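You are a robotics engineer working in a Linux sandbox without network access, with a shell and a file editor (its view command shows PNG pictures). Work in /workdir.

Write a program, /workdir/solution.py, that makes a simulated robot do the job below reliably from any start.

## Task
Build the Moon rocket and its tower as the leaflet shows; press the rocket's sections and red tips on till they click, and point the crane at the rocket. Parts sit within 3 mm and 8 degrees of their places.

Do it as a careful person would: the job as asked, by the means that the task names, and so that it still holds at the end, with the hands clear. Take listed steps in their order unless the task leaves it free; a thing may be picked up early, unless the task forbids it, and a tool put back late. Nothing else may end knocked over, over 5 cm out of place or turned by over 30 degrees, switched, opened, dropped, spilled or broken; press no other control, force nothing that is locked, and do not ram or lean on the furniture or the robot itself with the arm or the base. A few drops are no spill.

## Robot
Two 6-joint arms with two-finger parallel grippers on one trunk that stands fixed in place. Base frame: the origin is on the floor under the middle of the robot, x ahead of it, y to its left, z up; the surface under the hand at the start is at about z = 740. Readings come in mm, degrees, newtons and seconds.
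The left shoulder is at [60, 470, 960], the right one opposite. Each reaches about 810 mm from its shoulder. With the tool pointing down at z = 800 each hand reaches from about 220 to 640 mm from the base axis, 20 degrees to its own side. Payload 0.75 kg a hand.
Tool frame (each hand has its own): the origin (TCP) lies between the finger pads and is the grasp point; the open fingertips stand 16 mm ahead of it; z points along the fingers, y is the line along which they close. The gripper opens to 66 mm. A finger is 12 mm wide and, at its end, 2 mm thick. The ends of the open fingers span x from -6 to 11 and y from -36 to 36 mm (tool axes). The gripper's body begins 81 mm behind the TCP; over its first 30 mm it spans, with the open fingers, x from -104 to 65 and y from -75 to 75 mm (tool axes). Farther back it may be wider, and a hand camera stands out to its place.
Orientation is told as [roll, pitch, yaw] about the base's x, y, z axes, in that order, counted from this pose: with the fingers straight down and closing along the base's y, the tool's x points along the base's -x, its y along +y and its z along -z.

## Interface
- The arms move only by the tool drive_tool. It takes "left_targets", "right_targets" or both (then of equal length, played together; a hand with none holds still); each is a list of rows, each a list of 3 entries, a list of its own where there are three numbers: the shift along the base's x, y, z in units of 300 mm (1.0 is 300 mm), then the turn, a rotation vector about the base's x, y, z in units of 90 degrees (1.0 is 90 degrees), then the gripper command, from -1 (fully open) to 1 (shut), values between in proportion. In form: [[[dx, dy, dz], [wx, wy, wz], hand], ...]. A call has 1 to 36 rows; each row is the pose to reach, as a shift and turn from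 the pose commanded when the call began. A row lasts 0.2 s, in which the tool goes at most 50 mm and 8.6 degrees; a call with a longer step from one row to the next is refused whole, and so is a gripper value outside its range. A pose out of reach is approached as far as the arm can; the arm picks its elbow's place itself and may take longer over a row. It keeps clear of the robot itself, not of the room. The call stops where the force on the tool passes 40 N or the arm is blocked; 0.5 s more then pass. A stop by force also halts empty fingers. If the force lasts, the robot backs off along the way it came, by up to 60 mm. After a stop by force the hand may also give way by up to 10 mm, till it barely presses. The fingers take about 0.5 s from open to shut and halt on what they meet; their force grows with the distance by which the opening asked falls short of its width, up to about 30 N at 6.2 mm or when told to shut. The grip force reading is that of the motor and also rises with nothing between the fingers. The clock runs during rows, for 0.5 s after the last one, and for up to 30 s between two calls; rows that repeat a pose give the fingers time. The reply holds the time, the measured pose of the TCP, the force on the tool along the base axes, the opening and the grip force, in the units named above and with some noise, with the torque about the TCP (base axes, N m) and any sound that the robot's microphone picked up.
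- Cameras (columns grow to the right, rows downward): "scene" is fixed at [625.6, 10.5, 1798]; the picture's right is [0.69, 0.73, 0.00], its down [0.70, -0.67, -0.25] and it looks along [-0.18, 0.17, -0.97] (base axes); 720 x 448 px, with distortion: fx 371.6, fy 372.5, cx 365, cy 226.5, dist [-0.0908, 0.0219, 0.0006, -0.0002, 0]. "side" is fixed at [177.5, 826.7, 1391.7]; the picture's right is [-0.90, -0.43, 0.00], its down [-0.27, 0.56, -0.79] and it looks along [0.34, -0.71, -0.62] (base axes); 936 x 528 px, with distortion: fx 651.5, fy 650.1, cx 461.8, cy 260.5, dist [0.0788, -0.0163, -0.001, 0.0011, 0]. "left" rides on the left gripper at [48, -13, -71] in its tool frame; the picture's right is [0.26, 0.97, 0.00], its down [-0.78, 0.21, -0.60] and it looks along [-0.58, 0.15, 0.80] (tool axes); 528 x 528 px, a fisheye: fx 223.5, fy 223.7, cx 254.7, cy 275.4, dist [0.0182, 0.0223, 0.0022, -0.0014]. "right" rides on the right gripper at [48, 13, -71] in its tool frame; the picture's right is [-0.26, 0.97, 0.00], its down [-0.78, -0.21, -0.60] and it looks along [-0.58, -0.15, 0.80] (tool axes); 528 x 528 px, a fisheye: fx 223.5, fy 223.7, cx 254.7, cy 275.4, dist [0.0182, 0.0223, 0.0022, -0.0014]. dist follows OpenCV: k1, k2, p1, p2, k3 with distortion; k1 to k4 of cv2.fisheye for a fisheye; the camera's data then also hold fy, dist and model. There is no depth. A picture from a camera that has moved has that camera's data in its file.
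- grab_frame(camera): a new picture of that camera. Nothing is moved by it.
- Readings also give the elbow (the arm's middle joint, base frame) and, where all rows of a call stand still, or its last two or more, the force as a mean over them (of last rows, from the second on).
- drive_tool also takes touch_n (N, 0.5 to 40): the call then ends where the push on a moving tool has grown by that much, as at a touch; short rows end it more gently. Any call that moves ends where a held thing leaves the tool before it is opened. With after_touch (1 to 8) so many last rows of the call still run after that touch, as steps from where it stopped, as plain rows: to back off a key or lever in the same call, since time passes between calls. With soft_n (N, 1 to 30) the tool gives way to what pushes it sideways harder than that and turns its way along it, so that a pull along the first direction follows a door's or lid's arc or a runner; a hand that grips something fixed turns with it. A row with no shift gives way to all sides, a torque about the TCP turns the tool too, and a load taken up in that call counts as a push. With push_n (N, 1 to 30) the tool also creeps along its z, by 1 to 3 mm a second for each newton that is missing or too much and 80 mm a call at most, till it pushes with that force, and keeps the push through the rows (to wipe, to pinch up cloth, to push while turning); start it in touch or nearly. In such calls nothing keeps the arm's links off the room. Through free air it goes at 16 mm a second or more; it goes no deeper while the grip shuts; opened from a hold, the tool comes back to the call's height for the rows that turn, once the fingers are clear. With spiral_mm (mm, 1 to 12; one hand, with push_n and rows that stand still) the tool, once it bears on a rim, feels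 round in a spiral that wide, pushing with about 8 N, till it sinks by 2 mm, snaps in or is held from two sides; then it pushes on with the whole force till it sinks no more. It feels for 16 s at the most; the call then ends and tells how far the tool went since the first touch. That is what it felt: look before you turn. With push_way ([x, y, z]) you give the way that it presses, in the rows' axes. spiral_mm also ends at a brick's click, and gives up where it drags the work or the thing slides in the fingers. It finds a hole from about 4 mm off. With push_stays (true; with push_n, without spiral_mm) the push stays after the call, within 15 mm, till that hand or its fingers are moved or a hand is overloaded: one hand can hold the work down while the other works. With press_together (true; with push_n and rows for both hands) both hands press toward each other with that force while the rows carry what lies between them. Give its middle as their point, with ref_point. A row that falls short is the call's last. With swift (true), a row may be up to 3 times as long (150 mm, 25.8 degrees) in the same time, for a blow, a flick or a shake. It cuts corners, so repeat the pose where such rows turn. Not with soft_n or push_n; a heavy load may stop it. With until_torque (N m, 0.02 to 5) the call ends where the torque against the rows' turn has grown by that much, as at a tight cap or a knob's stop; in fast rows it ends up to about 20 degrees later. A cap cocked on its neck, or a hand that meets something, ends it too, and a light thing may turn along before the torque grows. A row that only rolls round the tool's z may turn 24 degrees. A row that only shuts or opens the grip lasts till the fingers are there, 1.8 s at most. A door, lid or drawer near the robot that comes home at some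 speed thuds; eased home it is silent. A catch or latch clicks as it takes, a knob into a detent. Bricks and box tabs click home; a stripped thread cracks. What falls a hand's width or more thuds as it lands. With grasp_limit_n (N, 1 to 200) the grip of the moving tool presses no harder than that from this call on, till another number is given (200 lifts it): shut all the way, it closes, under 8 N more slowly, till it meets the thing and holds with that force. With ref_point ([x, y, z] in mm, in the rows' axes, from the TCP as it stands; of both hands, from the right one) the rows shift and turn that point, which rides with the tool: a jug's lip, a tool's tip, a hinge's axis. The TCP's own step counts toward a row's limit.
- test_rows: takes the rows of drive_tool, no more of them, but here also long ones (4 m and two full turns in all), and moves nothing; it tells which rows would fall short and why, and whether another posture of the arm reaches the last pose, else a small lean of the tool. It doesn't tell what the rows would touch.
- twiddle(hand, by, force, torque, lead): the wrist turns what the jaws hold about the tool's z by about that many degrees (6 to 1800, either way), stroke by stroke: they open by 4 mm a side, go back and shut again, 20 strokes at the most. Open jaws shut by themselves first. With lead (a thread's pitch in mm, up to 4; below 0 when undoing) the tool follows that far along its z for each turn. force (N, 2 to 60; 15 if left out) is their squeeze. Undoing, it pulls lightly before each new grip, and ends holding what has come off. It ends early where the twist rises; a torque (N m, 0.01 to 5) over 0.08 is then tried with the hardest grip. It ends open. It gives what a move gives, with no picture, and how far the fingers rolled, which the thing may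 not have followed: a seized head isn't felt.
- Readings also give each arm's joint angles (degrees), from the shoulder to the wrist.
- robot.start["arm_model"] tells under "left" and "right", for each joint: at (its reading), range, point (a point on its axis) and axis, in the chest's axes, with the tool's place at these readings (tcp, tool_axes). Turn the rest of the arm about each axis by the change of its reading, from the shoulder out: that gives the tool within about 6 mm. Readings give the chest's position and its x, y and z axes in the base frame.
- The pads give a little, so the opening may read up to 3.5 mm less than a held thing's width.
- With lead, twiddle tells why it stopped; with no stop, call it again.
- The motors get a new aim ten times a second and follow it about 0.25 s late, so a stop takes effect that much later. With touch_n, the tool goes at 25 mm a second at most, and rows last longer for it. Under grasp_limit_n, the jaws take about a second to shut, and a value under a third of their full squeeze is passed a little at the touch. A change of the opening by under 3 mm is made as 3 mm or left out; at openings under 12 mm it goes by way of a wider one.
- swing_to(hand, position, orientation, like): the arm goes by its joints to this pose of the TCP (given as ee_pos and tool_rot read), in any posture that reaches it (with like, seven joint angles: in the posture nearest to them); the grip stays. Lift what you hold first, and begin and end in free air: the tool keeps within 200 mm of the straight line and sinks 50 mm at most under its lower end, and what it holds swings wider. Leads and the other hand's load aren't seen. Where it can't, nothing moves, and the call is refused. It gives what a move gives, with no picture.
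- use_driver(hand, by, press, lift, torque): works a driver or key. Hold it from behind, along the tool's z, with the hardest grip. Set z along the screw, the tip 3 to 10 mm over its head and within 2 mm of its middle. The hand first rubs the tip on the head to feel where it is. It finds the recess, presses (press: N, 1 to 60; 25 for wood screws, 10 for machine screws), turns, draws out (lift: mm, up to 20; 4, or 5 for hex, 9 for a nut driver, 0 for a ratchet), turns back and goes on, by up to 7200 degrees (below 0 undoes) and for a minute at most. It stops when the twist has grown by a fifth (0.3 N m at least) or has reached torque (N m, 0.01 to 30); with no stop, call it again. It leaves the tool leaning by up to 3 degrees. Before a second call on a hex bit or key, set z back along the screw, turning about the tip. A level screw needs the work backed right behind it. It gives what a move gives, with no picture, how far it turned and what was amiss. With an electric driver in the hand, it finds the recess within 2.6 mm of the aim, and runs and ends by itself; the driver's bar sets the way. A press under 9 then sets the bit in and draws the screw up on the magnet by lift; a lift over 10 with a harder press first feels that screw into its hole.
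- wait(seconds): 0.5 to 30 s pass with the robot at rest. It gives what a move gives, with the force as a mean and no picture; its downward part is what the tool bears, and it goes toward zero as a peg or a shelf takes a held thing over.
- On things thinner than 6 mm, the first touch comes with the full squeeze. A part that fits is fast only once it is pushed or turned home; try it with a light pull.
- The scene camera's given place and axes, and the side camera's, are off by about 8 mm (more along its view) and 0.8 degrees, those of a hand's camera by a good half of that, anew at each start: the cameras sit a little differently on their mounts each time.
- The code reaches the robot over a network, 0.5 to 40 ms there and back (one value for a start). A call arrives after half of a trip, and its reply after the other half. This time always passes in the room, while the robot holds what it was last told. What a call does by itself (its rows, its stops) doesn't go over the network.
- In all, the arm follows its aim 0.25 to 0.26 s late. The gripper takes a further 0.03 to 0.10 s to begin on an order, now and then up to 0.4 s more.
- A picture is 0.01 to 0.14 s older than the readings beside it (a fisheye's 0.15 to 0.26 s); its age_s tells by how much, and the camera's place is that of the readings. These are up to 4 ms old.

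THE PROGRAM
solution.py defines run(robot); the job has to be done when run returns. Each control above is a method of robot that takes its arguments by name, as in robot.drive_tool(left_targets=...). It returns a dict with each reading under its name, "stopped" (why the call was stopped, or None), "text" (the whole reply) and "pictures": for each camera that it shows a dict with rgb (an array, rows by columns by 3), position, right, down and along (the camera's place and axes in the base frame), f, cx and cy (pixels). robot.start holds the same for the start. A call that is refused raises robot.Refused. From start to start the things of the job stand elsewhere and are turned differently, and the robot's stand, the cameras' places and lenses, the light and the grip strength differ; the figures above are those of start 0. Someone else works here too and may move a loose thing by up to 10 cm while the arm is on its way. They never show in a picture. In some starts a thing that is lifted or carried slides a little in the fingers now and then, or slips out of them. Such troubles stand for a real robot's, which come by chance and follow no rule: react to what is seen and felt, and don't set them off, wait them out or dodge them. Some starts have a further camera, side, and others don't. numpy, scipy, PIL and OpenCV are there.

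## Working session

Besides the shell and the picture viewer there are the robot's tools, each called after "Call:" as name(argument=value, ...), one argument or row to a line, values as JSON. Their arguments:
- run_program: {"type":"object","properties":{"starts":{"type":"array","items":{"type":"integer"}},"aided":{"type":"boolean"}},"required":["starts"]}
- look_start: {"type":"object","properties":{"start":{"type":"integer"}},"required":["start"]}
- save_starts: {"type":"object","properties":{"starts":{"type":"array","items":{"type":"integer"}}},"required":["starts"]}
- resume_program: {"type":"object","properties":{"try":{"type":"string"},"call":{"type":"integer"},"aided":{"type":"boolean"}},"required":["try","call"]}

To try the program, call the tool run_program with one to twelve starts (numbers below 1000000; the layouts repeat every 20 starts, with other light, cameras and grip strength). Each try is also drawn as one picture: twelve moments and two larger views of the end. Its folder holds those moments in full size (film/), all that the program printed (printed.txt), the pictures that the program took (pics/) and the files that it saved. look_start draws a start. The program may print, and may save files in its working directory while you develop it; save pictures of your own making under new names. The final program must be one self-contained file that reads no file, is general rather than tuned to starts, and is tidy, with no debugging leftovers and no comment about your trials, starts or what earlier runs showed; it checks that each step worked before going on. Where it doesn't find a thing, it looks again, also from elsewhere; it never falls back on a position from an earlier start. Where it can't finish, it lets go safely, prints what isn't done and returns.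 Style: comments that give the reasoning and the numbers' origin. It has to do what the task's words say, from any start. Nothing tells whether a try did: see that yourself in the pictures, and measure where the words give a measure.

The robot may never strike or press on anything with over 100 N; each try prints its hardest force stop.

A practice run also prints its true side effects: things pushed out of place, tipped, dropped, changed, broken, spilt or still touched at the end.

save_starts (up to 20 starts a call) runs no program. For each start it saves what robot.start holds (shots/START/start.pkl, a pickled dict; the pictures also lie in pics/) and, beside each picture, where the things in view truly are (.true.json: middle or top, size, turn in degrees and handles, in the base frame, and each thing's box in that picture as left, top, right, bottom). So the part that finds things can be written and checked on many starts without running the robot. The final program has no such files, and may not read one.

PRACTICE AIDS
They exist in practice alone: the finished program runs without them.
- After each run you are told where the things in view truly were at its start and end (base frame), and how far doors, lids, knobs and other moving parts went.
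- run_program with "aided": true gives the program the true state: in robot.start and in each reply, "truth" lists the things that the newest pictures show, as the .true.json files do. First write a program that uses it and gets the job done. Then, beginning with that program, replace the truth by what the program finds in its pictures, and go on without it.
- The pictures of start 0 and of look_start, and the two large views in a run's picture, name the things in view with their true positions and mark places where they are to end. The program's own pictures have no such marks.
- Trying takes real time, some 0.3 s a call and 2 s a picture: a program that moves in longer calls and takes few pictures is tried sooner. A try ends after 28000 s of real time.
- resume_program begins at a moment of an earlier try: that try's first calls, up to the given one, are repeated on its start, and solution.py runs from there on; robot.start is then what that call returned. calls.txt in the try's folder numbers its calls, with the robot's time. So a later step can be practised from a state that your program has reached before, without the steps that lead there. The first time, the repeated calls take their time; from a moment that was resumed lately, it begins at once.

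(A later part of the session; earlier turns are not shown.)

```bash
cd /workdir; cat src/f_rig.py src/g_plan.py
```

```text
# ------------------------------------------------------------------ the robot and what it knows

class Rig:
    """Both arms and the things on the table, kept in step with the pictures.

    One covariance covers the errors of both arms and the places of the landmarks (pad and trays),
    so that every picture of a landmark also calibrates the arm that took it."""

    def __init__(self, robot):
        self.robot, self.reply = robot, robot.start
        self.arms = [Arm(hand, robot.start) for hand in ("left", "right")]
        self.things, self.landmarks, self.sounds = [], [], []
        self.covariance = np.diag(np.tile(Arm.DOUBT, 2) ** 2)
        size = len(Arm.DOUBT)
        self.states = {arm: np.arange(size) + k * size for k, arm in enumerate(self.arms)}

    def take_command(self, arm):
        """Rows count from the commanded pose, which no reading tells; a swing to a pose just above makes it known."""
        place, angles = np.add(self.reply[arm.hand + "_ee_pos"], (0, 0, 15)), list(self.reply[arm.hand + "_tool_rot"])
        self.reply = self.robot.swing_to(hand=arm.hand, position=list(place), orientation=angles,
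                                         like=list(self.reply[arm.hand + "_joint angles"]))
        arm.read(self.reply)
        arm.take_over(tool_pose(place, angles))

    def add_landmarks(self, bodies):
        """Takes on landmarks from a fixed camera, which may have seen them all up to 25 mm off the same way."""
        first = len(self.covariance)
        self.covariance = np.pad(self.covariance, (0, 3 * len(bodies)))
        self.covariance[first:, first:] = np.kron(np.ones((len(bodies), len(bodies))), np.diag([12.0, 12.0, 0.0]) ** 2)
        for k, body in enumerate(bodies):
            self.states[body] = first + 3 * k + np.arange(3)
            self.loosen(body, 5)
        self.landmarks += bodies
        self.things += bodies

    def loosen(self, landmark, doubt):
        """Allows for a landmark having shifted by doubt (mm), and turned by as much at 150 mm from its middle."""
        self.covariance[self.states[landmark], self.states[landmark]] += np.square([doubt, doubt, doubt / 150])

    def forget(self, arm, way):
        """The remainder of an arm's error is another one after a way (mm) of 150 or so.

        The other errors are let to wander a little too, or many pictures from one place would make them too sure."""
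        states, kept = self.states[arm][Arm.REMAINDER], np.exp(-(way / 150) ** 2)
        arm.error[Arm.REMAINDER] *= kept
        arm.bias *= 0.5 + kept / 2
        self.covariance[states] *= kept
        self.covariance[:, states] *= kept
        self.covariance[states, states] += (1.02 - kept ** 2) * Arm.DOUBT[Arm.REMAINDER] ** 2
        self.covariance[self.states[arm], self.states[arm]] += (0.004 * Arm.DOUBT) ** 2

    def shoot(self, arm):
        picture = Picture(self.robot.grab_frame(camera=arm.hand)["pictures"][arm.hand])
        arm.locate(picture.read @ inverse(arm.given_mount))
        return arm.mounted(picture)

    def fit(self, picture, wanted, free=None, reach=(6, 3), guesses=0):
        """Fits the arms, the landmarks and the free things to a picture; accept() or undo() must follow."""
        root = np.linalg.cholesky(self.covariance)
        linked = {arm: arm.sensitivity() @ root[self.states[arm]] for arm in self.arms}
        linked.update({body: np.eye(6)[:, [0, 1, 5]] @ root[self.states[body]] for body in self.landmarks})
        return Fit([picture], self.things, wanted, free or {}, linked, reach, guesses)

    def accept(self, fit):
        root, size = np.linalg.cholesky(self.covariance), len(self.covariance)
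        self.covariance = root @ np.linalg.inv(fit.information)[:size, :size] @ root.T
        for arm in self.arms:
            arm.error += root[self.states[arm]] @ fit.x[:size]
            arm.locate()

    def drive(self, arm, poses, rest=0, **options):
        """Commands poses, in as many calls as it takes; a stop ends them."""
        poses, start = poses + poses[-1:] * rest, arm.T
        for first in range(0, len(poses), 36):
            batch = poses[first:first + 36]
            self.reply = self.robot.drive_tool(**{arm.hand + "_targets": [arm.row(T) for T in batch]}, **options)
            arm.command = batch[-1]
            self.sounds += [line for line in self.reply["text"].splitlines() if line.startswith("heard")]
            if self.reply["stopped"]:
                break
        for each in self.arms:
            each.read(self.reply)
        if "commanded pose is now the measured one" in self.reply["text"]:
            arm.take_over(arm.chain.frames(arm.q)[2])
        step = gap(start, arm.T)
        self.forget(arm, norm(step[:3]) + 200 * norm(step[3:]))
        arm.locate()

    def follow(self, arm, path, rest=1, free=True, **options):
        """Runs through joint angles. A way that ends in free air tells how far the command must lead the joints."""
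        self.drive(arm, arm.commands(path), rest, **options)
        if free and not self.reply["stopped"]:
            # Most of what one move misses by is chance, so only a part of it is learned.
            arm.bias += 0.45 * (arm.chain.angles(arm.command) - arm.q - arm.lead(arm.q, arm.slack))

    def move(self, arm, goal, stride=20, rest=1, free=True, **options):
        self.follow(arm, arm.line(arm.T, goal, stride), rest, free, **options)

    def grip(self, arm, opening, force=200):
        arm.opening = opening
        self.drive(arm, [arm.command], 2, grasp_limit_n=force)

    def press(self, arm, forces, done=lambda: False):
        """Pushes straight down with each force (N) in turn until done(), and lets up again."""
        start, load, now = arm.q + arm.lead(arm.q, arm.slack), arm.yielding(), 0
        for force in forces:
            self.drive(arm, [arm.chain.frames(start + f * load)[2] for f in np.linspace(now, force, 4)[1:]], 2)
            now = force
            # The robot would stop at a reading of 40 N.
            if self.reply["stopped"] or done() or norm(arm.force) > 34:
                break
        self.let_up(arm)

    def let_up(self, arm):
        """Brings the command back to where the hand is, so that it no longer pushes."""
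        rest = arm.q + arm.lead(arm.q, arm.slack / 2)
        self.drive(arm, [arm.chain.frames(q)[2] for q in np.linspace(arm.chain.angles(arm.command), rest, 6)[1:]], 1)

    def stir(self, arm, centre, radius, force):
        """Takes the tool out from a pose, round it and back while it bears down, for a part to drop into its hole."""
        angles = np.radians(np.arange(0, 481, 24))
        radii = radius * np.minimum(np.minimum(angles, angles[::-1]) / np.radians(72), 1)
        path = arm.angles(np.array([shift(r * np.cos(a), r * np.sin(a)) @ centre for a, r in zip(angles, radii)]))
        self.drive(arm, arm.commands(path, force), 1)
# ------------------------------------------------------------------ planning

GRIP_POINT = shift(2, 0, 6)  # the middle of the pads' ends, in the tool's frame
FINGER_GAP = 8.0  # between each open finger and the part: thrice the usual error of an approach
ROUND = 15  # a round part is tried at headings this far apart


class Kind:
    """How the parts of one shape are handled.

    period is the turn that leaves the shape the same, width its size between the fingers,
    grips the points (x, z) for the middle of the pads, headings the ways that the hand may face.
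    neck is the height of a shoulder that the fingertips can push on, and their opening there; force is the grip (N)."""

    def __init__(self, name, period, width, grips, headings=(0,), neck=None, force=24):
        self.name, self.shape, self.period, self.width = name, SHAPES[name], period, width
        self.neck, self.force = neck, force
        self.opening = min(OPEN, width + 2 * FINGER_GAP)
        self.skin = self.shape.skin(6)
        self.spins = np.array([turn("z", angle) for angle in range(0, 360, period)])
        tilts = [sign * tilt for tilt in (12, 24, 34, 43, 49, 54, 62, 75, 90, 105) for sign in (1, -1)] + [0]
        options = list(itertools.product(enumerate(grips), headings, tilts))
        self.holds = np.array([upright(x, 0, z, heading) @ turn("y", -tilt) @ TOOL_DOWN @ inverse(GRIP_POINT)
                               for (_, (x, z)), heading, tilt in options])
        # An upright hand sees the pad best and presses straightest; the first grip is the surest.
        self.costs = np.array([0.4 * (tilt / 45) ** 2 + 0.2 * rank for (rank, _), _, tilt in options])


KINDS = {kind.name: kind for kind in (
    Kind("tail", 90, 60.2, [(0, 23)], range(0, 90, ROUND)),
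    Kind("fin", 360, 3.8, [(4, 25), (10, 22), (16, 18)], (0, 180), force=200),
    Kind("first", ROUND, 50.2, [(0, 60), (0, 70)], neck=(80.4, 22)),
    Kind("booster", ROUND, 26, [(0, 80), (0, 91)]),
    Kind("tip", ROUND, 26, [(0, 13)], neck=(26, 9), force=19),  # a thin shell: the full squeeze of 30 N can shatter it
    Kind("ring", ROUND, 50.2, [(0, 14)], neck=(16.2, 22.5)),
    Kind("second", ROUND, 50.2, [(0, 34)], neck=(56.6, 16.5)),
    Kind("third", ROUND, 35, [(0, 21)], neck=(39.6, 12.5)),
    Kind("capsule", ROUND, 25, [(0, 15)], neck=(27.3, 5.5)),
    Kind("escape", ROUND, 14.8, [(0, 14)], neck=(11.2, 9.5)),
    Kind("tower", 90, 26.4, [(0, 80), (0, 92)]),
    Kind("crane", 360, 26, [(0, 19), (-7, 20), (-13, 21), (-19, 21)], (0, 180)),
)}


class Outline:
    """An arm's hand and forearm as points, to measure how much room they have.

    Room is the distance from the nearest thing as a share of what is comfortable:
    5 mm for the fingers and what they carry, 15 mm for the rest, whose size is less well known."""

    LEAST = 0.4

    def __init__(self, arm):
        self.arm = arm
        y = -13 * arm.side
        self.body = Shape([box(*span, "hand") for span in (
            (-35, 25, -80, 80, -103, -72), (-30, 30, -20, 20, -135, -103),  # the fingers' rail, the motor
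            (25, 63, y - 12, y + 12, -95, -75),  # the camera
            (-122, -77, -22, 22, -142, -92), (-77, -30, -22, 22, -142, -100),  # an unused camera, its bracket
            (-45, 25, -40, 40, -220, -135))]).skin(9)  # the wrist
        blade, knuckle = FINGERS[1]
        self.finger = np.vstack([blade.skin(4), knuckle.skin(8)])
        self.forearm = Shape([box(0, arm.chain.fore, -30, 30, -30, 30, "hand")]).skin(20)

    def room(self, q, opening, bodies, load=np.zeros((0, 3)), between=None):
        """The room at the joint angles q. load are points that ride with the tool, between a body amid the fingers."""
        joints, axes, _ = self.arm.chain.frames(q + self.arm.error[:6])
        finger = self.finger + (0, opening / 2, 0)
        points = np.vstack([apply(self.arm.tool_at(q), np.vstack([finger, finger * (1, -1, 1), load, self.body])),
                            apply(pose(joints[2], np.c_[axes[3], axes[1], np.cross(axes[3], axes[1])]), self.forearm)])
        comfort = np.where(np.arange(len(points)) < 2 * len(finger) + len(load), 5.0, 15.0)
        room = ((points[:, 2] - TABLE_Z) / comfort).min()
        if between:
            room = min(room, between.distance(points[comfort > 5]).min() / 10)
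        for body in bodies:
            local = apply(inverse(body.T), points)
            near = np.all((local > body.shape.low - 45) & (local < body.shape.high + 45), axis=1)
            if near.any():
                room = min(room, (body.shape.distance(local[near]) / comfort[near]).min())
        return room


def strain(arm, tools):
    """How awkward tool poses are for an arm: 0 for an easy one, inf for one that it can't take."""
    q, stretch = arm.angles(tools), arm.chain.stretch(tools)
    spare = np.degrees(np.minimum(q - arm.chain.limits[:, 0], arm.chain.limits[:, 1] - q))
    roll, pitch, spin = np.moveaxis(np.degrees(q[..., 3:]), -1, 0)
    # A straight elbow or wrist is singular: small shifts of the tool then need large turns.
    cost = (np.maximum(stretch - 0.9, 0) / 0.065) ** 3 + (np.maximum(stretch - 0.985, 0) / 0.005) ** 2 \
        + (np.maximum(32 - pitch, 0) / 12) ** 2 + 0.5 * (roll / 90) ** 2 + 0.3 * (spin / 150) ** 2
    # What lies just beyond a straight arm is reached by leaning the hand.
    possible = (stretch < 1.008) & (stretch > 0.4) & (pitch > 14) & np.all(spare > (5, 2, 2, 12, 5, 12), axis=-1)
    return np.where(possible, cost, np.inf)


def leaned(arm, tool, pivot):
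    """The tool's pose, leaned about a point toward the shoulder if the arm would be too straight.

    3.5 degrees is what the play of a peg or slot takes while it is only just entered."""
    wrist = arm.chain.wrist(tool)
    excess = norm(wrist) * (1 - 0.988 / arm.chain.stretch(tool))
    axis = np.cross(wrist, wrist + arm.chain.shoulder - pivot) * (1, 1, 0)
    angle = np.clip(excess * norm(wrist) / (norm(axis) + 1), 0, np.radians(3.5))
    return pose(pivot, rotation(unit(axis) * angle)) @ shift(*-pivot) @ tool


class Station:
    """A pose that a part may be put at or taken from, coming straight down by rise (mm)."""

    def __init__(self, T, rise, step=None):
        self.T, self.rise, self.step = T, rise, step


class Leg:
    """One carry: an arm takes a part in this hold and puts it at a station.

    At each end, spin is the turn of the part's shape that is meant, and rise the height at which the hand is free."""

    def __init__(self, planner, take, put):
        _, arm, hold, _ = take
        self.arm, self.hold, self.station = planner.outlines[arm].arm, planner.kind.holds[hold], planner.stations[put[0]]
        self.spin, self.end_spin = (planner.kind.spins[end[3]] for end in (take, put))
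        self.rise, self.end_rise = (planner.rises[end[0], hold, end[3]] for end in (take, put))


class Planner:
    """Finds the cheapest series of carries that brings a part to one of its goals.

    A part that no one hand can both take and fit is set down on the way and taken anew.
    Postures are priced all at once; the slow test for room is made only for those on the cheapest series."""

    LEG_COST = 4.0  # a further carry is about as risky as the most awkward posture

    def __init__(self, outlines, part, goals, rests, bodies):
        self.outlines, self.kind = outlines, KINDS[part.name]
        self.bodies = [body for body in bodies if body is not part]
        self.stations = [Station(part.T, 0)] + goals + rests
        self.goals = np.arange(len(goals)) + 1
        kind, places = self.kind, np.array([station.T for station in self.stations])
        self.tools = places[:, None, None] @ kind.spins @ kind.holds[:, None]  # station, hold, spin
        # The hand has to get high enough for the fingertips to clear the part, or for the part to clear its peg.
        tops = np.array([apply(T, kind.skin)[:, 2].max() for T in places])
        self.rises = np.maximum(tops[:, None, None] + 22 - self.tools[..., 2, 3],
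                                np.array([station.rise for station in self.stations])[:, None, None])
        raised = self.tools.copy()
        raised[..., 2, 3] += self.rises
        self.costs = np.stack([np.maximum(strain(outline.arm, self.tools), strain(outline.arm, raised))
                               for outline in outlines], 1) + kind.costs[:, None] / 2  # station, arm, hold, spin
        for k, outline in enumerate(outlines):
            corners = outline.body[ConvexHull(outline.body).vertices]
            self.costs[:, k][(self.tools[..., 2, :3] @ corners.T).min(-1) + self.tools[..., 2, 3] < TABLE_Z + 6] = np.inf
        self.tested = np.zeros(self.costs.shape, bool)
        self.least = self.costs.min(-1)

    def test(self, index):
        station, arm, hold, spin = index
        outline, tool = self.outlines[arm], self.tools[station, hold, spin]
        part, room = Body(self.kind.name, self.kind.shape, self.stations[station].T), 1.0
        # The test begins 3 mm up, since the fingertips are meant to come close to what a low part stands on.
        for height in np.linspace(3, self.rises[station, hold, spin], 3):
            q = outline.arm.angles(leaned(outline.arm, shift(0, 0, height) @ tool, part.T[:3, 3] + (0, 0, height)))
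            room = min(room, outline.room(q, self.kind.opening, self.bodies, between=part))
            if room < outline.LEAST:
                break
        self.costs[index] += 8 * (1 - room) ** 2 if room >= outline.LEAST else np.inf
        self.tested[index] = True
        self.least[index[:3]] = self.costs[index[:3]].min()

    def cheapest(self):
        """The cost and the takes and puts (station, arm, hold, spin) of the cheapest series of up to three carries."""
        least = self.least.reshape(len(self.stations), -1)
        reached, trail, best = np.r_[0, np.full(len(least) - 1, np.inf)], [], (np.inf, [])
        for _ in range(3):
            taken = reached[:, None] + least
            put = taken.min(0) + least + self.LEG_COST
            trail.insert(0, (taken.argmin(0), put.argmin(1)))
            reached = put.min(1)
            station = self.goals[reached[self.goals].argmin()]
            if reached[station] < best[0]:
                best = reached[station], []
                for came_from, carried_by in trail:
                    way = np.unravel_index(carried_by[station], self.least.shape[1:])
                    ends = came_from[carried_by[station]], station
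                    best[1][:0] = [(end, *way, self.costs[(end, *way)].argmin()) for end in ends]
                    station = ends[0]
            reached[self.goals] = np.inf
        return best

    def plan(self):
        """The cost of the cheapest series with room enough, and its first carry (None if there is no series)."""
        for _ in range(3000):
            cost, series = self.cheapest()
            untested = [index for index in series if not self.tested[index]]
            if not series:
                break
            if not untested:
                self.series = series
                return cost, Leg(self, *series[:2])
            for index in untested:
                self.test(index)
        return np.inf, None


def floor_under(landmarks, spots):
    """The height of the flat surface under spots (x, y), and how far each is from the nearest edge of one."""
    height, margin = np.full(len(spots), TABLE_Z), np.full(len(spots), np.inf)
    for body in landmarks:
        floor = body.shape.solids[0].corners.max(0)
        beyond = (abs((spots - body.T[:2, 3]) @ body.T[:2, :2]) - floor[:2]).max(1)
        height[beyond < 0] += floor[2]
        margin = np.minimum(margin, abs(beyond))
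    return height, margin


def lattice(low, high, spacing):
    return np.stack(np.meshgrid(*(np.arange(a, b, spacing) for a, b in zip(low, high))), -1).reshape(-1, 2)


def resting_places(landmarks, things, kind):
    """Free, flat spots between and on the landmarks, where a part can be set down upright."""
    outline = ConvexHull(np.vstack([apply(body.T, body.shape.solids[0].corners)[:, :2] for body in landmarks]))
    grid, foot = lattice(outline.min_bound, outline.max_bound, 12), norm(kind.skin[kind.skin[:, 2] < 1, :2]).max()
    grid = grid[(grid @ outline.equations[:, :2].T + outline.equations[:, 2]).max(1) < -foot]
    height, margin = floor_under(landmarks, grid)
    spots, flat = np.c_[grid, height], margin > foot + 10
    for body in things:
        solids = [solid for solid in body.shape.solids if solid.corners[:, 2].max() > PAD_TOP + 1] \
            if body in landmarks else body.shape.solids
        for solid, height in itertools.product(solids, (3, 10)):
            flat &= solid.distance(apply(inverse(body.T), spots + (0, 0, height))) > kind.shape.radius_xy + 14
    chosen = []
    for spot in spots[flat]:
        if all(norm(spot - other) > 30 for other in chosen):
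            chosen.append(spot)
    return [Station(upright(*spot, yaw), 15) for spot in chosen for yaw in range(0, kind.period, 30)]


def route(outline, goal, bodies):
    """Joint angles that take the hand and its load up, across and down to a pose, as low as there is room."""
    arm = outline.arm
    load = apply(arm.held.local, KINDS[arm.held.name].skin) if arm.held else np.zeros((0, 3))
    bodies = [body for body in bodies if not body.rides(arm)]

    def room(path):
        return min(outline.room(q, max(arm.width, arm.opening), bodies, load) for q in path)

    def raised(T, z):
        """T at another height, drawn in toward the shoulder where the arm would get too straight."""
        high = shift(0, 0, z - T[2, 3]) @ T
        wrist, longest = arm.chain.wrist(high), max(0.97 * (arm.chain.upper + arm.chain.fore), norm(arm.chain.wrist(T)))
        inward = max(norm(wrist[:2]) - np.sqrt(max(longest ** 2 - wrist[2] ** 2, 1)), 0)
        return shift(*-inward * unit(wrist[:2])) @ high

    ends, options = (arm.T, goal), []
    for extra in (0, 20, 45, 75, 110, 150, 200, 260):
        tops = [raised(T, max(arm.T[2, 3], goal[2, 3]) + extra) for T in ends]
        up, down = arm.line(arm.T, tops[0], 20), arm.line(tops[1], goal, 20)
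        across = arm.sweep(up[-1], arm.angles(tops[1]))
        fine = [a + share * (b - a) for a, b in zip([up[-1]] + across, across) for share in (0.5, 1)]
        # Fast travel wants more than twice the room of slow work; the ways up and down begin where it is tight.
        margin = min(room([up[-1]] + fine) / 2.4, room(up[1:] + down[:-1] + [up[-1]]) / 0.8)
        # The arm trails its command, so it would cut the corners if their rows weren't repeated.
        options.append((margin, up + up[-1:] + across + across[-1:] + down))
        if margin >= 1:
            break
    margin, path = max(options, key=lambda option: option[0])
    return path if margin > 0.3 else None
```

```bash
cd /workdir; cat src/h_find.py src/i_steps.py src/j_survey.py
```

```text
# ------------------------------------------------------------------ finding things

HUE_PLANE = np.array([(1, -1, 0) / np.sqrt(2), (1, 1, -2) / np.sqrt(6)]).T  # the two directions across grey


class Evidence:
    """For every other pixel of a picture: how much better each paint explains it than the known things do."""

    def __init__(self, picture, grounds, others, former=()):
        """grounds are what things stand on, and former such grounds as have been moved a little."""
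        self.picture, self.eye = picture, picture.T[:3, 3]
        colour = cv2.resize(picture.rgb, None, fx=0.5, fy=0.5, interpolation=cv2.INTER_AREA)
        self.size = colour.shape[:2]
        pixels = lattice((0.5, 0.5), picture.rgb.shape[1::-1], 2)
        self.rays = picture.rays(pixels)
        self.depth, index, _, self.paint = cast(grounds, self.eye, self.rays)
        self.paint[index < 0] = PAINT["wood"]
        # The hand is modelled only roughly, so a wide border round it is left out.
        hand = (cast(picture.fingers, self.eye, self.rays)[1] >= 0).reshape(self.size).astype(np.uint8)
        self.valid = picture.shows(pixels) & (cv2.dilate(hand, np.ones((9, 9))).ravel() == 0)
        logs = np.log(colour.reshape(-1, 3) + 6)
        spots = self.eye + self.depth[:, None] * self.rays
        near = self.valid & (cast(former, self.eye, self.rays)[1] < 0) & np.all((spots[:, :2] > WORK_AREA[0]) & (spots[:, :2] < WORK_AREA[1]), axis=1)
        self.likelihood = self.judge(logs - self.colour_cast((logs - PAINT_LOG[self.paint])[near]), colour.mean(2).ravel())
        self.explain(others)

    @staticmethod
    def colour_cast(misses):
        """The commonest difference between the ground's colours and the usual ones: the camera's tint and exposure."""
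        tint = np.median(misses, 0) if len(misses) else np.zeros(3)
        for _ in range(6):
            weight = np.exp(-(norm((misses - tint) @ HUE_PLANE) / 0.1) ** 2 - ((misses - tint).mean(1) / 0.5) ** 2)
            tint = tint + weight @ (misses - tint) / (weight.sum() + 1)
        return tint

    def judge(self, logs, level):
        """Each paint's log likelihood. Its hue may be bleached, or tinted by the ground; shade darkens it at little cost."""
        hue, ground = logs @ HUE_PLANE, PAINT_LOG[self.paint] @ HUE_PLANE
        found = []
        for paint, slack in zip(PAINT_LOG, PAINT_SLACK):
            own, tint = 0.2 * np.sqrt(slack) * paint @ HUE_PLANE, 0.12 * slack * ground
            x, y = (hue - paint @ HUE_PLANE - tint * (slack > 1.3)).T
            noise = (0.04 + 2 / (level + 6)) ** 2
            a, b, c = (own[i] * own[j] + tint[:, i] * tint[:, j] + noise * (i == j) for i, j in ((0, 0), (0, 1), (1, 1)))
            brighter = (logs - paint).mean(1)
            found.append(-0.5 * ((c * x * x - 2 * b * x * y + a * y * y) / (a * c - b * b) + np.log(a * c - b * b)
                                 + (brighter / np.where(brighter > 0, 0.25 * slack, 0.6)) ** 2))
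        return np.array(found, np.float32)

    def explain(self, bodies):
        """Takes more things as known."""
        depth, index, _, paint = cast(bodies, self.eye, self.rays)
        front = (index >= 0) & (depth < self.depth)
        self.depth[front], self.paint[front] = depth[front], paint[front]
        known = self.likelihood[self.paint, np.arange(len(self.paint))]
        # What neither paint explains says nothing for either of them, hence the floor.
        self.gain = np.clip(np.maximum(self.likelihood, -1) - np.maximum(known, -1), -3, 3) / 3
        self.valid &= self.paint != PAINT["unknown"]

    def weigh(self, points, paints, normals=None):
        """The gains at points, and the pixels that a square millimetre there covers (none where it is hidden)."""
        sight = self.eye - points
        distance = norm(sight)
        column, row = np.moveaxis(np.clip(self.picture.project(points) / 2, 0, np.array(self.size[::-1]) - 1).astype(int), -1, 0)
        at = row * self.size[1] + column
        facing = 1 if normals is None else np.maximum((sight * normals).sum(-1), 0) / distance
        return self.gain[paints, at], facing * (self.picture.focal / distance) ** 2 * (distance < self.depth[at] + 12) * self.valid[at]


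class Finder:
    """Looks for things of one shape: first by their colours at every pose, then by their edges at the best few."""

    def __init__(self, name, shape, headings, period=None):
        self.name, self.shape, self.random = name, shape, np.random.default_rng(0)
        # Lines drawn at random meet a surface evenly, so their entry points are a fair sample of it.
        body, hits = Body(name, shape, shift(z=TABLE_Z + 40 * shape.radius) @ shift(*-shape.middle)), []
        for way in unit(self.random.normal(size=(80, 3))):
            eye = apply(body.T, shape.middle) + 20 * shape.radius * way
            across = unit(np.cross(way, self.random.normal(size=(30, 3)))) * np.sqrt(self.random.random((30, 1)))
            rays = unit(across / 20 - way)
            depth, index, normal, paint = cast([body], eye, rays)
            hits += list(np.c_[apply(inverse(body.T), eye + depth[:, None] * rays), normal, paint][index >= 0])
        hits = self.random.permutation(hits)[:400]
        self.points, self.normals, self.paints = hits[:, :3], hits[:, 3:6], hits[:, 6].astype(int)
        grid = self.random.uniform(shape.low, shape.high, (4000, 3))
        self.centre = grid[shape.distance(grid) < 0].mean(0)
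        self.headings, self.rests = headings, list(self.toppled(period)) if period else []

    def toppled(self, period):
        """The other ways to rest on a floor: those where tipping by 10 degrees either way would lift the centre."""
        corners = np.vstack([solid.corners for solid in self.shape.solids]) - self.centre
        for axis in "yx" if period == 360 else "y":
            angles = np.arange(0, 360, 2)
            heights = np.array([-apply(turn(axis, angle), corners)[:, 2].min() for angle in angles])
            lowest = np.min([np.roll(heights, k) for k in range(-5, 6)], axis=0)
            for angle, height in zip(angles[heights == lowest], heights[heights == lowest]):
                if 0 < angle < (360 if period == 360 else 181) and (axis, angle) != ("x", 180):
                    yield shift(z=height) @ turn(axis, angle) @ shift(*-self.centre)

    def weigh(self, views, poses, count=None):
        """Gains and weights: view x pose x surface point."""
        axes = np.swapaxes(poses[:, :3, :3], 1, 2)
        points, normals = self.points[:count] @ axes + poses[:, None, :3, 3], self.normals[:count] @ axes
        return np.swapaxes([view.weigh(points, self.paints[:count], normals) for view in views], 0, 1)

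    def scores(self, views, poses, count=None):
        return np.concatenate([self.weigh(views, poses[first:first + 2000], count).prod(0).sum(0).mean(1)
                               for first in range(0, len(poses), 2000)])

    def candidates(self, views, spots, rests, headings):
        """Scores and poses for a centre over any of the spots (x, y, floor): a few turns at each of the best places."""
        poses, paints = [], np.flatnonzero(np.bincount(self.paints) > len(self.paints) / 8)
        for rest in rests:
            weighed = [view.weigh(spots + (0, 0, apply(rest, self.centre)[2]), paints[:, None]) for view in views]
            promise = sum(gain.max(0) * weight for gain, weight in weighed)
            turned = np.array([turn("z", angle) @ rest for angle in headings])
            poses += [shift(*spot) @ turned for spot in spots[np.argsort(-promise)[:800 // len(rests)]]]
        poses = np.concatenate(poses)
        poses, found = poses[np.argsort(-self.scores(views, poses, 50))], []
        for _ in range(3):
            centres = poses[:, :2, :3] @ self.centre + poses[:, :2, 3]
            here = norm(centres - centres[:1]) < 0.8 * self.shape.radius
            rivals, poses = poses[here][:400], poses[~here]
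            rivals = rivals[np.argsort(-self.scores(views, rivals))] if len(rivals) else rivals
            for _ in range(4):
                if len(rivals):
                    found.append(self.polish(views, rivals[0]))
                    cos = ((rivals[:, :3, :3] * rivals[0, :3, :3]).sum((1, 2)) - 1) / 2
                    rivals = rivals[cos < np.cos(np.radians(20))]
        return found

    def polish(self, views, T):
        for size in 0.1 * self.shape.radius * np.array([1, 0.5, 0.25]):
            middle = shift(*apply(T, self.centre))
            steps = self.random.normal(size=(40, 3)) * (size, size, 40 * size / self.shape.radius) * (np.arange(40) > 0)[:, None]
            poses = np.array([middle @ upright(x, y, 0, yaw) @ inverse(middle) @ T for x, y, yaw in steps])
            scores = self.scores(views, poses)
            T = poses[scores.argmax()]
        return scores.max(), T

    def verify(self, views, T, others):
        """Fits a candidate to the four clearest views of it; returns it, and the share of its edges borne out."""
        body, clearness = Body(self.name, self.shape, T), self.weigh(views, T[None])[1].sum((1, 2))
        share, count = Fit([views[k].picture for k in np.argsort(clearness)[-4:]], others + [body], [body],
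                           {body: resting_spread(body, 0.05 * self.shape.radius + 1.5)}, None, (9, 4, 3), 300).seen(body)
        return body, share * count / (count + 10)

    def find(self, views, spots, others):
        """The likeliest thing (or None), and the share of its edges borne out."""
        best, top = (0.0, None, 0.0), 1e-9
        # Most things stand, so that is tried first and gets the benefit of the doubt.
        for rests, headings, bonus in (([shift(*-self.centre[:2])], self.headings, 0.08), (self.rests, range(0, 360, ROUND), 0)):
            found = self.candidates(views, spots, rests, headings) if rests and best[2] < 0.8 else []
            for score, T in sorted(found, key=lambda candidate: -candidate[0]):
                top = max(top, score) if best[1] is None else top
                # The merit counts the colours' evidence and the edges'; a true thing shows 90 % of its edges at most.
                merit = bonus + 0.5 * np.log(max(score / top, 0.01))
                if merit + 0.9 > best[0]:
                    body, share = self.verify(views, T, others)
                    best = max(best, (merit + share, body, share), key=lambda result: result[0])
        return best[1:]


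def resting_spread(part, doubt):
    """How a part that rests on something flat may be off: in place and heading, and a little in lean if it lies."""
    middle = part.T @ shift(*part.shape.middle)
    lean = 1.5 * doubt if lean_of(part.T) > 30 else 0
    free = spread_about(shift(*middle[:3, 3]), part.T, doubt, doubt, 0.1 * lean, lean, lean, doubt * min(80 / part.shape.radius, 2.5))
    if part.name == "fin" and not lean:  # its holder lets it lean by some 10 degrees either way
        free = np.c_[free, spread_about(part.T, part.T, 0, 0, 0, 2 * doubt)]
    return free
# ------------------------------------------------------------------ the leaflet

class Step:
    """One part's place: its pose on the part of an earlier step (base; None is the pad).

    entry is the height above that place at which the part first meets its peg or slot,
    and aside how far along the base's x it must keep from that place on its way down."""

    def __init__(self, title, name, base, local, entry, clicks=False, aside=0.0):
        self.title, self.name, self.base, self.local = title, name, base, local
        self.entry, self.clicks, self.aside, self.part = entry, clicks, aside, None


def leaflet_steps():
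    """The leaflet's steps in its order; the steps within one inner list may come in any order."""
    tail = Step("tail section", "tail", None, upright(ROCKET_X, 0, PAD_TOP, 45), 9.9)
    fins = [Step("fin", "fin", tail, turn("z", yaw) @ shift(FIN_RADIUS), 34.2) for yaw in (0, 90, 180, 270)]
    first = Step("first stage", "first", tail, shift(z=34.2), 8.9, True)
    # A booster stands only 1.4 mm from the tail, and would land on its rim if it came straight down.
    boosters = [Step("booster", "booster", None, shift(ROCKET_X + side * BOOSTER_OFFSET, 0, PAD_TOP), 11.9, aside=side * 7)
                for side in (-1, 1)]
    tips = [Step("red tip", "tip", booster, shift(z=99.1), 7.8, True) for booster in boosters]
    ring = Step("black ring", "ring", first, shift(z=80.4), 8.9, True)
    second = Step("second stage", "second", ring, shift(z=16.2), 9.0, True)
    third = Step("third stage", "third", second, shift(z=56.6), 8.8, True)
    capsule = Step("capsule", "capsule", third, shift(z=39.6), 7.8, True)
    escape = Step("escape tower", "escape", capsule, shift(z=27.3), 6.6, True)
    lower = Step("lower tower section", "tower", None, shift(TOWER_X, 0, PAD_TOP), 11.9)
    upper = Step("upper tower section", "tower", lower, shift(z=100.2), 11.8)
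    crane = Step("crane", "crane", upper, shift(z=100.2), 11.8)  # its jib is along the pad's x, toward the rocket
    return [[tail], fins, [first], boosters, tips, [ring], [second], [third], [capsule], [escape], [lower], [upper], [crane]]
# ------------------------------------------------------------------ getting about, and keeping track

class Mishap(Exception):
    """A step didn't work out; it may be tried again."""


class Surveyor(Rig):
    """Knows where everything is: the landmarks, the loose parts and what must not be touched.

    Whatever a picture fails to show at its place goes into lost, to be searched for."""

    # Large parts are looked for first, so that their pixels aren't taken for small ones.
    KIT = "first second tail tower tower booster booster ring third crane tip tip fin fin fin fin capsule escape".split()
    # The share of its edges that a thing must show. True things show 60 % or more, wrong places under 40 %.
    FOUND, MISSED = 0.5, 0.35
    # Heights, headings and tilts of the hand for seeing a spot from several sides.
    VIEWS = (210, 0, 10), (185, -40, 10), (185, 40, 10), (165, 0, -10)

    def __init__(self, robot):
        super().__init__(robot)
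        self.outlines = {arm: Outline(arm) for arm in self.arms}
        self.obstacles = [Body("stand", stand_shape(), np.eye(4))]
        self.pad, self.loose, self.lost, self.parked = None, [], [], set()
        self.finders = {name: Finder(name, kind.shape, range(0, kind.period, ROUND), kind.period) for name, kind in KINDS.items()}
        for name, shape, headings in (("leaflet", leaflet_shape(), range(-45, 46, ROUND)),  # it faces its reader
                                      ("green tray", tray_shape("green"), range(0, 180, ROUND)),
                                      ("blue tray", tray_shape("blue"), range(0, 180, ROUND)),
                                      ("pad", pad_shape(), range(0, 360, ROUND))):
            self.finders[name] = Finder(name, shape, headings)

    # -------------------------------------------------------------- moving

    def travel(self, arm, goal):
        path = route(self.outlines[arm], goal, self.things + self.obstacles)
        if path is None:
            raise Mishap("there is no room on the way")
        self.parked.discard(arm)
        self.follow(arm, path, rest=2)
        if self.reply["stopped"]:
            raise Mishap("the arm was stopped on its way")
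        # No friction is as large as this, so the robot must have changed its command by itself.
        if abs(arm.q - path[-1]).max() > np.radians(2.5):
            self.take_command(arm)
            self.move(arm, goal, 8, rest=2)

    def park(self, arm):
        """Takes a hand to the side of the table, out of the other's way and the scene camera's."""
        if arm not in self.parked:
            self.travel(arm, shift(280, arm.side * 520, 1040) @ TOOL_DOWN)
            self.parked.add(arm)

    def work_with(self, arm):
        for other in self.arms:
            if other is not arm:
                self.park(other)

    def correct(self, arm, goal, tolerance, tries=2):
        """Friction leaves a move off by about a millimetre each way, by chance, so another may do better."""
        for _ in range(tries):
            miss = goal[:3, 3] - arm.T[:3, 3]
            if norm(miss[:2]) < tolerance and abs(miss[2]) < 1.8:
                break
            self.move(arm, goal, 4)

    def view(self, arm, point, height, heading, tilt):
        """Brings a hand's camera to where it has a point of the table in view, ahead of the fingers, if it can."""
        way = point[:2] - arm.chain.shoulder[:2]
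        for higher, back, ahead in sorted(itertools.product((0, 50, 110, 180), (0, 50, 100), (0, 20)), key=sum):
            x, y = arm.chain.shoulder[:2] + unit(way) * np.clip(norm(way) - 70 - back, 250, 510 + 3 * ahead - back)
            goal = upright(x, y, TABLE_Z + height + higher, bearing(way) + heading) @ turn("y", -tilt - ahead) @ TOOL_DOWN
            load = apply(arm.held.local, KINDS[arm.held.name].skin) if arm.held else np.zeros((0, 3))
            others = [body for body in self.things + self.obstacles if body is not arm.held]
            if strain(arm, goal) < 3 and self.outlines[arm].room(arm.angles(goal), OPEN, others, load) > 2.4:
                self.work_with(arm)
                arm.opening = arm.opening if arm.held else OPEN
                self.travel(arm, goal)
                return True
        return False

    def nearest_arm(self, point):
        return min(self.arms, key=lambda arm: (arm.held is None, norm(point[:2] - arm.chain.shoulder[:2])))

    # -------------------------------------------------------------- looking

    def missed(self, fit, body):
        """Whether a picture that shows enough of a body's place doesn't show the body."""
        share, count = fit.seen(body)
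        return count > 40 and share < self.MISSED

    def look(self, picture, free=None, reach=(9, 3), guesses=300):
        """Fits the arm, the landmarks and the free things to a picture of a hand."""
        free, covariance = free or {}, self.covariance.copy()
        fixed = [body for body in self.things if body not in [*self.loose, *free] and not any(map(body.rides, self.lost))]
        for _ in range(2):
            fit = self.fit(picture, fixed + list(free), free, reach, guesses)
            moved = [body for body in self.landmarks if self.missed(fit, body)]
            if not moved:
                self.accept(fit)
                return fit
            # A landmark that was only nudged is caught again by a wider search.
            fit.undo()
            for body in moved:
                self.loosen(body, 8)
            reach, guesses = (max(reach[0], 30), 9, 3), max(guesses, 2000)
        self.covariance = covariance
        self.lost += moved
        return self.look(picture, free)

    def check_on_others(self, picture, but):
        """Refines the loose parts that a picture shows from near by, and notes those that have gone."""
        for part in self.loose:
            if part not in [but, *self.lost] and norm(part.T[:3, 3] - picture.T[:3, 3]) < 260:
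                fit = Fit([picture], self.things, [part], {part: resting_spread(part, 1.5)}, None, (8, 3), 100)
                if self.missed(fit, part):
                    self.lost.append(part)
                if fit.seen(part)[0] < 0.7 or fit.seen(part)[1] < 40:
                    fit.undo()

    def scout(self, arm, point, views=VIEWS, reach=(12, 4), guesses=500):
        """Pictures of a spot from several sides."""
        pictures = []
        for view in views:
            if self.view(arm, point, *view):
                pictures.append(self.shoot(arm))
                self.look(pictures[-1], None, reach, guesses)
                pictures[-1].freeze()
        return pictures

    # -------------------------------------------------------------- finding

    def spots(self, spacing, middle=None, radius=np.inf):
        """Where a thing may rest (x, y, floor): anywhere within reach, or near some point."""
        grid = lattice(*WORK_AREA, spacing)
        grid = grid if middle is None else grid[norm(grid - middle[:2]) < radius]
        return np.c_[grid, floor_under(self.landmarks, grid)[0]]

    def settle_on_floor(self, part):
        """Makes a loose part ride on the tray or pad that it rests on."""
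        middle = apply(part.T, part.shape.middle)[None, :2]
        part.attach(next((body for body in self.landmarks if floor_under([body], middle)[0] > TABLE_Z), None))

    def find_landmarks(self):
        """Finds the leaflet, the trays and the pad: in the scene camera's picture, or else from a raised hand."""
        found = {}
        spots = np.c_[lattice((200, -650), (900, 650), 14), np.zeros(4650)] + (0, 0, TABLE_Z)
        for arm, y in [(None, 0)] * 2 + [(arm, arm.side * y) for y in (250, 0, 100) for arm in self.arms]:
            if arm and not self.view(arm, np.array([450, y]), 300, 0, 10):
                continue
            picture = self.shoot(arm) if arm else Picture(self.robot.grab_frame(camera="scene")["pictures"]["scene"])
            picture.freeze()
            view = Evidence(picture, [], self.obstacles + list(found.values()))
            for name in ("leaflet", "green tray", "blue tray", "pad"):
                if name not in found:
                    body, share = self.finders[name].find([view], spots[spots[:, 0] > 480] if name == "leaflet" else spots,
                                                          self.obstacles + list(found.values()))
                    if share > (0.4 if name == "leaflet" else 0.6):  # the leaflet's print hides many of its edges
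                        found[name] = body
                        view.explain([body])
            if len(found) == 4:
                self.obstacles.append(found.pop("leaflet"))
                self.pad = found["pad"]
                self.add_landmarks(list(found.values()))
                return
        raise Mishap("the leaflet, the trays and the pad weren't all found")

    def find_parts(self, names, pictures, spots):
        """Looks for loose parts in pictures of the hands, and returns the names of those that weren't found."""
        for picture in pictures:
            Fit([picture], self.things, self.landmarks, {picture: spread(1.5, 1.5, 1.5, 0.3, 0.3, 0.3)}, None, (8, 3), 100)
        others = self.obstacles + [body for body in self.things if body not in self.landmarks]
        views, missing = [Evidence(picture, self.landmarks, others) for picture in pictures], []
        for name in names:
            part, share = self.finders[name].find(views, spots, self.things) if views else (None, 0)
            if share < self.FOUND:
                missing.append(name)
                continue
            self.settle_on_floor(part)
            self.things.append(part)
            self.loose.append(part)
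            for view in views:
                view.explain([part])
                # Each part that is found also pins the pictures down better for the smaller ones to come.
                Fit([view.picture], self.things, self.things, {view.picture: spread(0.7, 0.7, 0.7, 0.15, 0.15, 0.15)}, None, (3,))
        return missing

    def search(self, names, near):
        """Looks for parts round a point, then round the landmarks, then all over the table."""
        names = self.find_parts(names, self.scout(self.nearest_arm(near), near), self.spots(4, near, 170))
        wider = [body.T[:2, 3] for body in self.landmarks] + list(lattice((320, -480), (700, 500), 240))
        for point in sorted(wider, key=lambda point: norm(point - near[:2])):
            if names:
                names = self.find_parts(names, self.scout(self.nearest_arm(point), point, self.VIEWS[:3]), self.spots(4, point, 200))
        if names:
            raise Mishap(f"the {names[0]} is nowhere to be seen")

    def survey(self):
        """Finds everything, and calibrates both arms by what their cameras see of the landmarks."""
        for arm in self.arms:
            self.take_command(arm)
        for arm in self.arms:
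            self.park(arm)
        self.find_landmarks()
        trays, pictures = [body for body in self.landmarks if body is not self.pad], []
        for arm in self.arms[::-1]:
            # Until the arm is calibrated, its readings and the landmarks may together be 45 px off.
            self.scout(arm, self.pad.T[:3, 3], [(240, 0, 10)], (48, 14, 4), 4000)
            pictures += self.scout(arm, self.pad.T[:3, 3], [(210, 35, 25), (210, -35, 20)], (24, 9, 3), 2000)
            for tray in trays:
                if self.nearest_arm(tray.T[:3, 3]) is arm:
                    pictures += self.scout(arm, tray.T[:3, 3], self.VIEWS, (24, 9, 3), 2000)
        self.recover()
        spots = self.spots(4)
        missing = self.find_parts(self.KIT, pictures, spots[spots[:, 2] == TABLE_Z + TRAY_FLOOR])
        if missing:
            self.search(missing, trays[0].T[:3, 3])

    def relocate(self, landmark):
        """Finds a tray or the pad that was moved; what stands on it goes along."""
        point, grounds = landmark.T[:3, 3], [body for body in self.landmarks if body is not landmark]
        others = [body for body in self.things + self.obstacles if not body.rides(landmark)]
        pictures = self.scout(self.nearest_arm(point), point, ((260, 0, 10), (230, -40, 10), (230, 40, 10)))
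        views = [Evidence(picture, grounds, others, [landmark]) for picture in pictures]
        spots = self.spots(8, point, 140) * (1, 1, 0) + (0, 0, TABLE_Z)
        body, share = self.finders[landmark.name].find(views, spots, others) if views else (None, 0)
        if share > self.FOUND:
            # A tray looks the same either way round, and a shove doesn't turn it so far.
            landmark.T = upright(*body.T[:3, 3], yaw_of(landmark.T) + wrap(yaw_of(body.T) - yaw_of(landmark.T), 180))
        elif landmark is self.pad:  # without a tray the work can go on, since each part is looked for by itself
            raise Mishap("the pad isn't to be found")
        self.loosen(landmark, 3)

    def recover(self):
        """Searches for whatever is lost. A part can be searched for only with empty hands."""
        for landmark in [body for body in self.lost if body in self.landmarks]:
            self.relocate(landmark)
            self.lost.remove(landmark)
        parts = sorted((body for body in self.lost if body not in self.landmarks), key=lambda part: self.KIT.index(part.name))
        if parts and not any(arm.held for arm in self.arms):
            for part in parts:
                for listed in (self.lost, self.loose, self.things):
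                    listed.remove(part)
            self.search([part.name for part in parts], parts[0].T[:3, 3])
```

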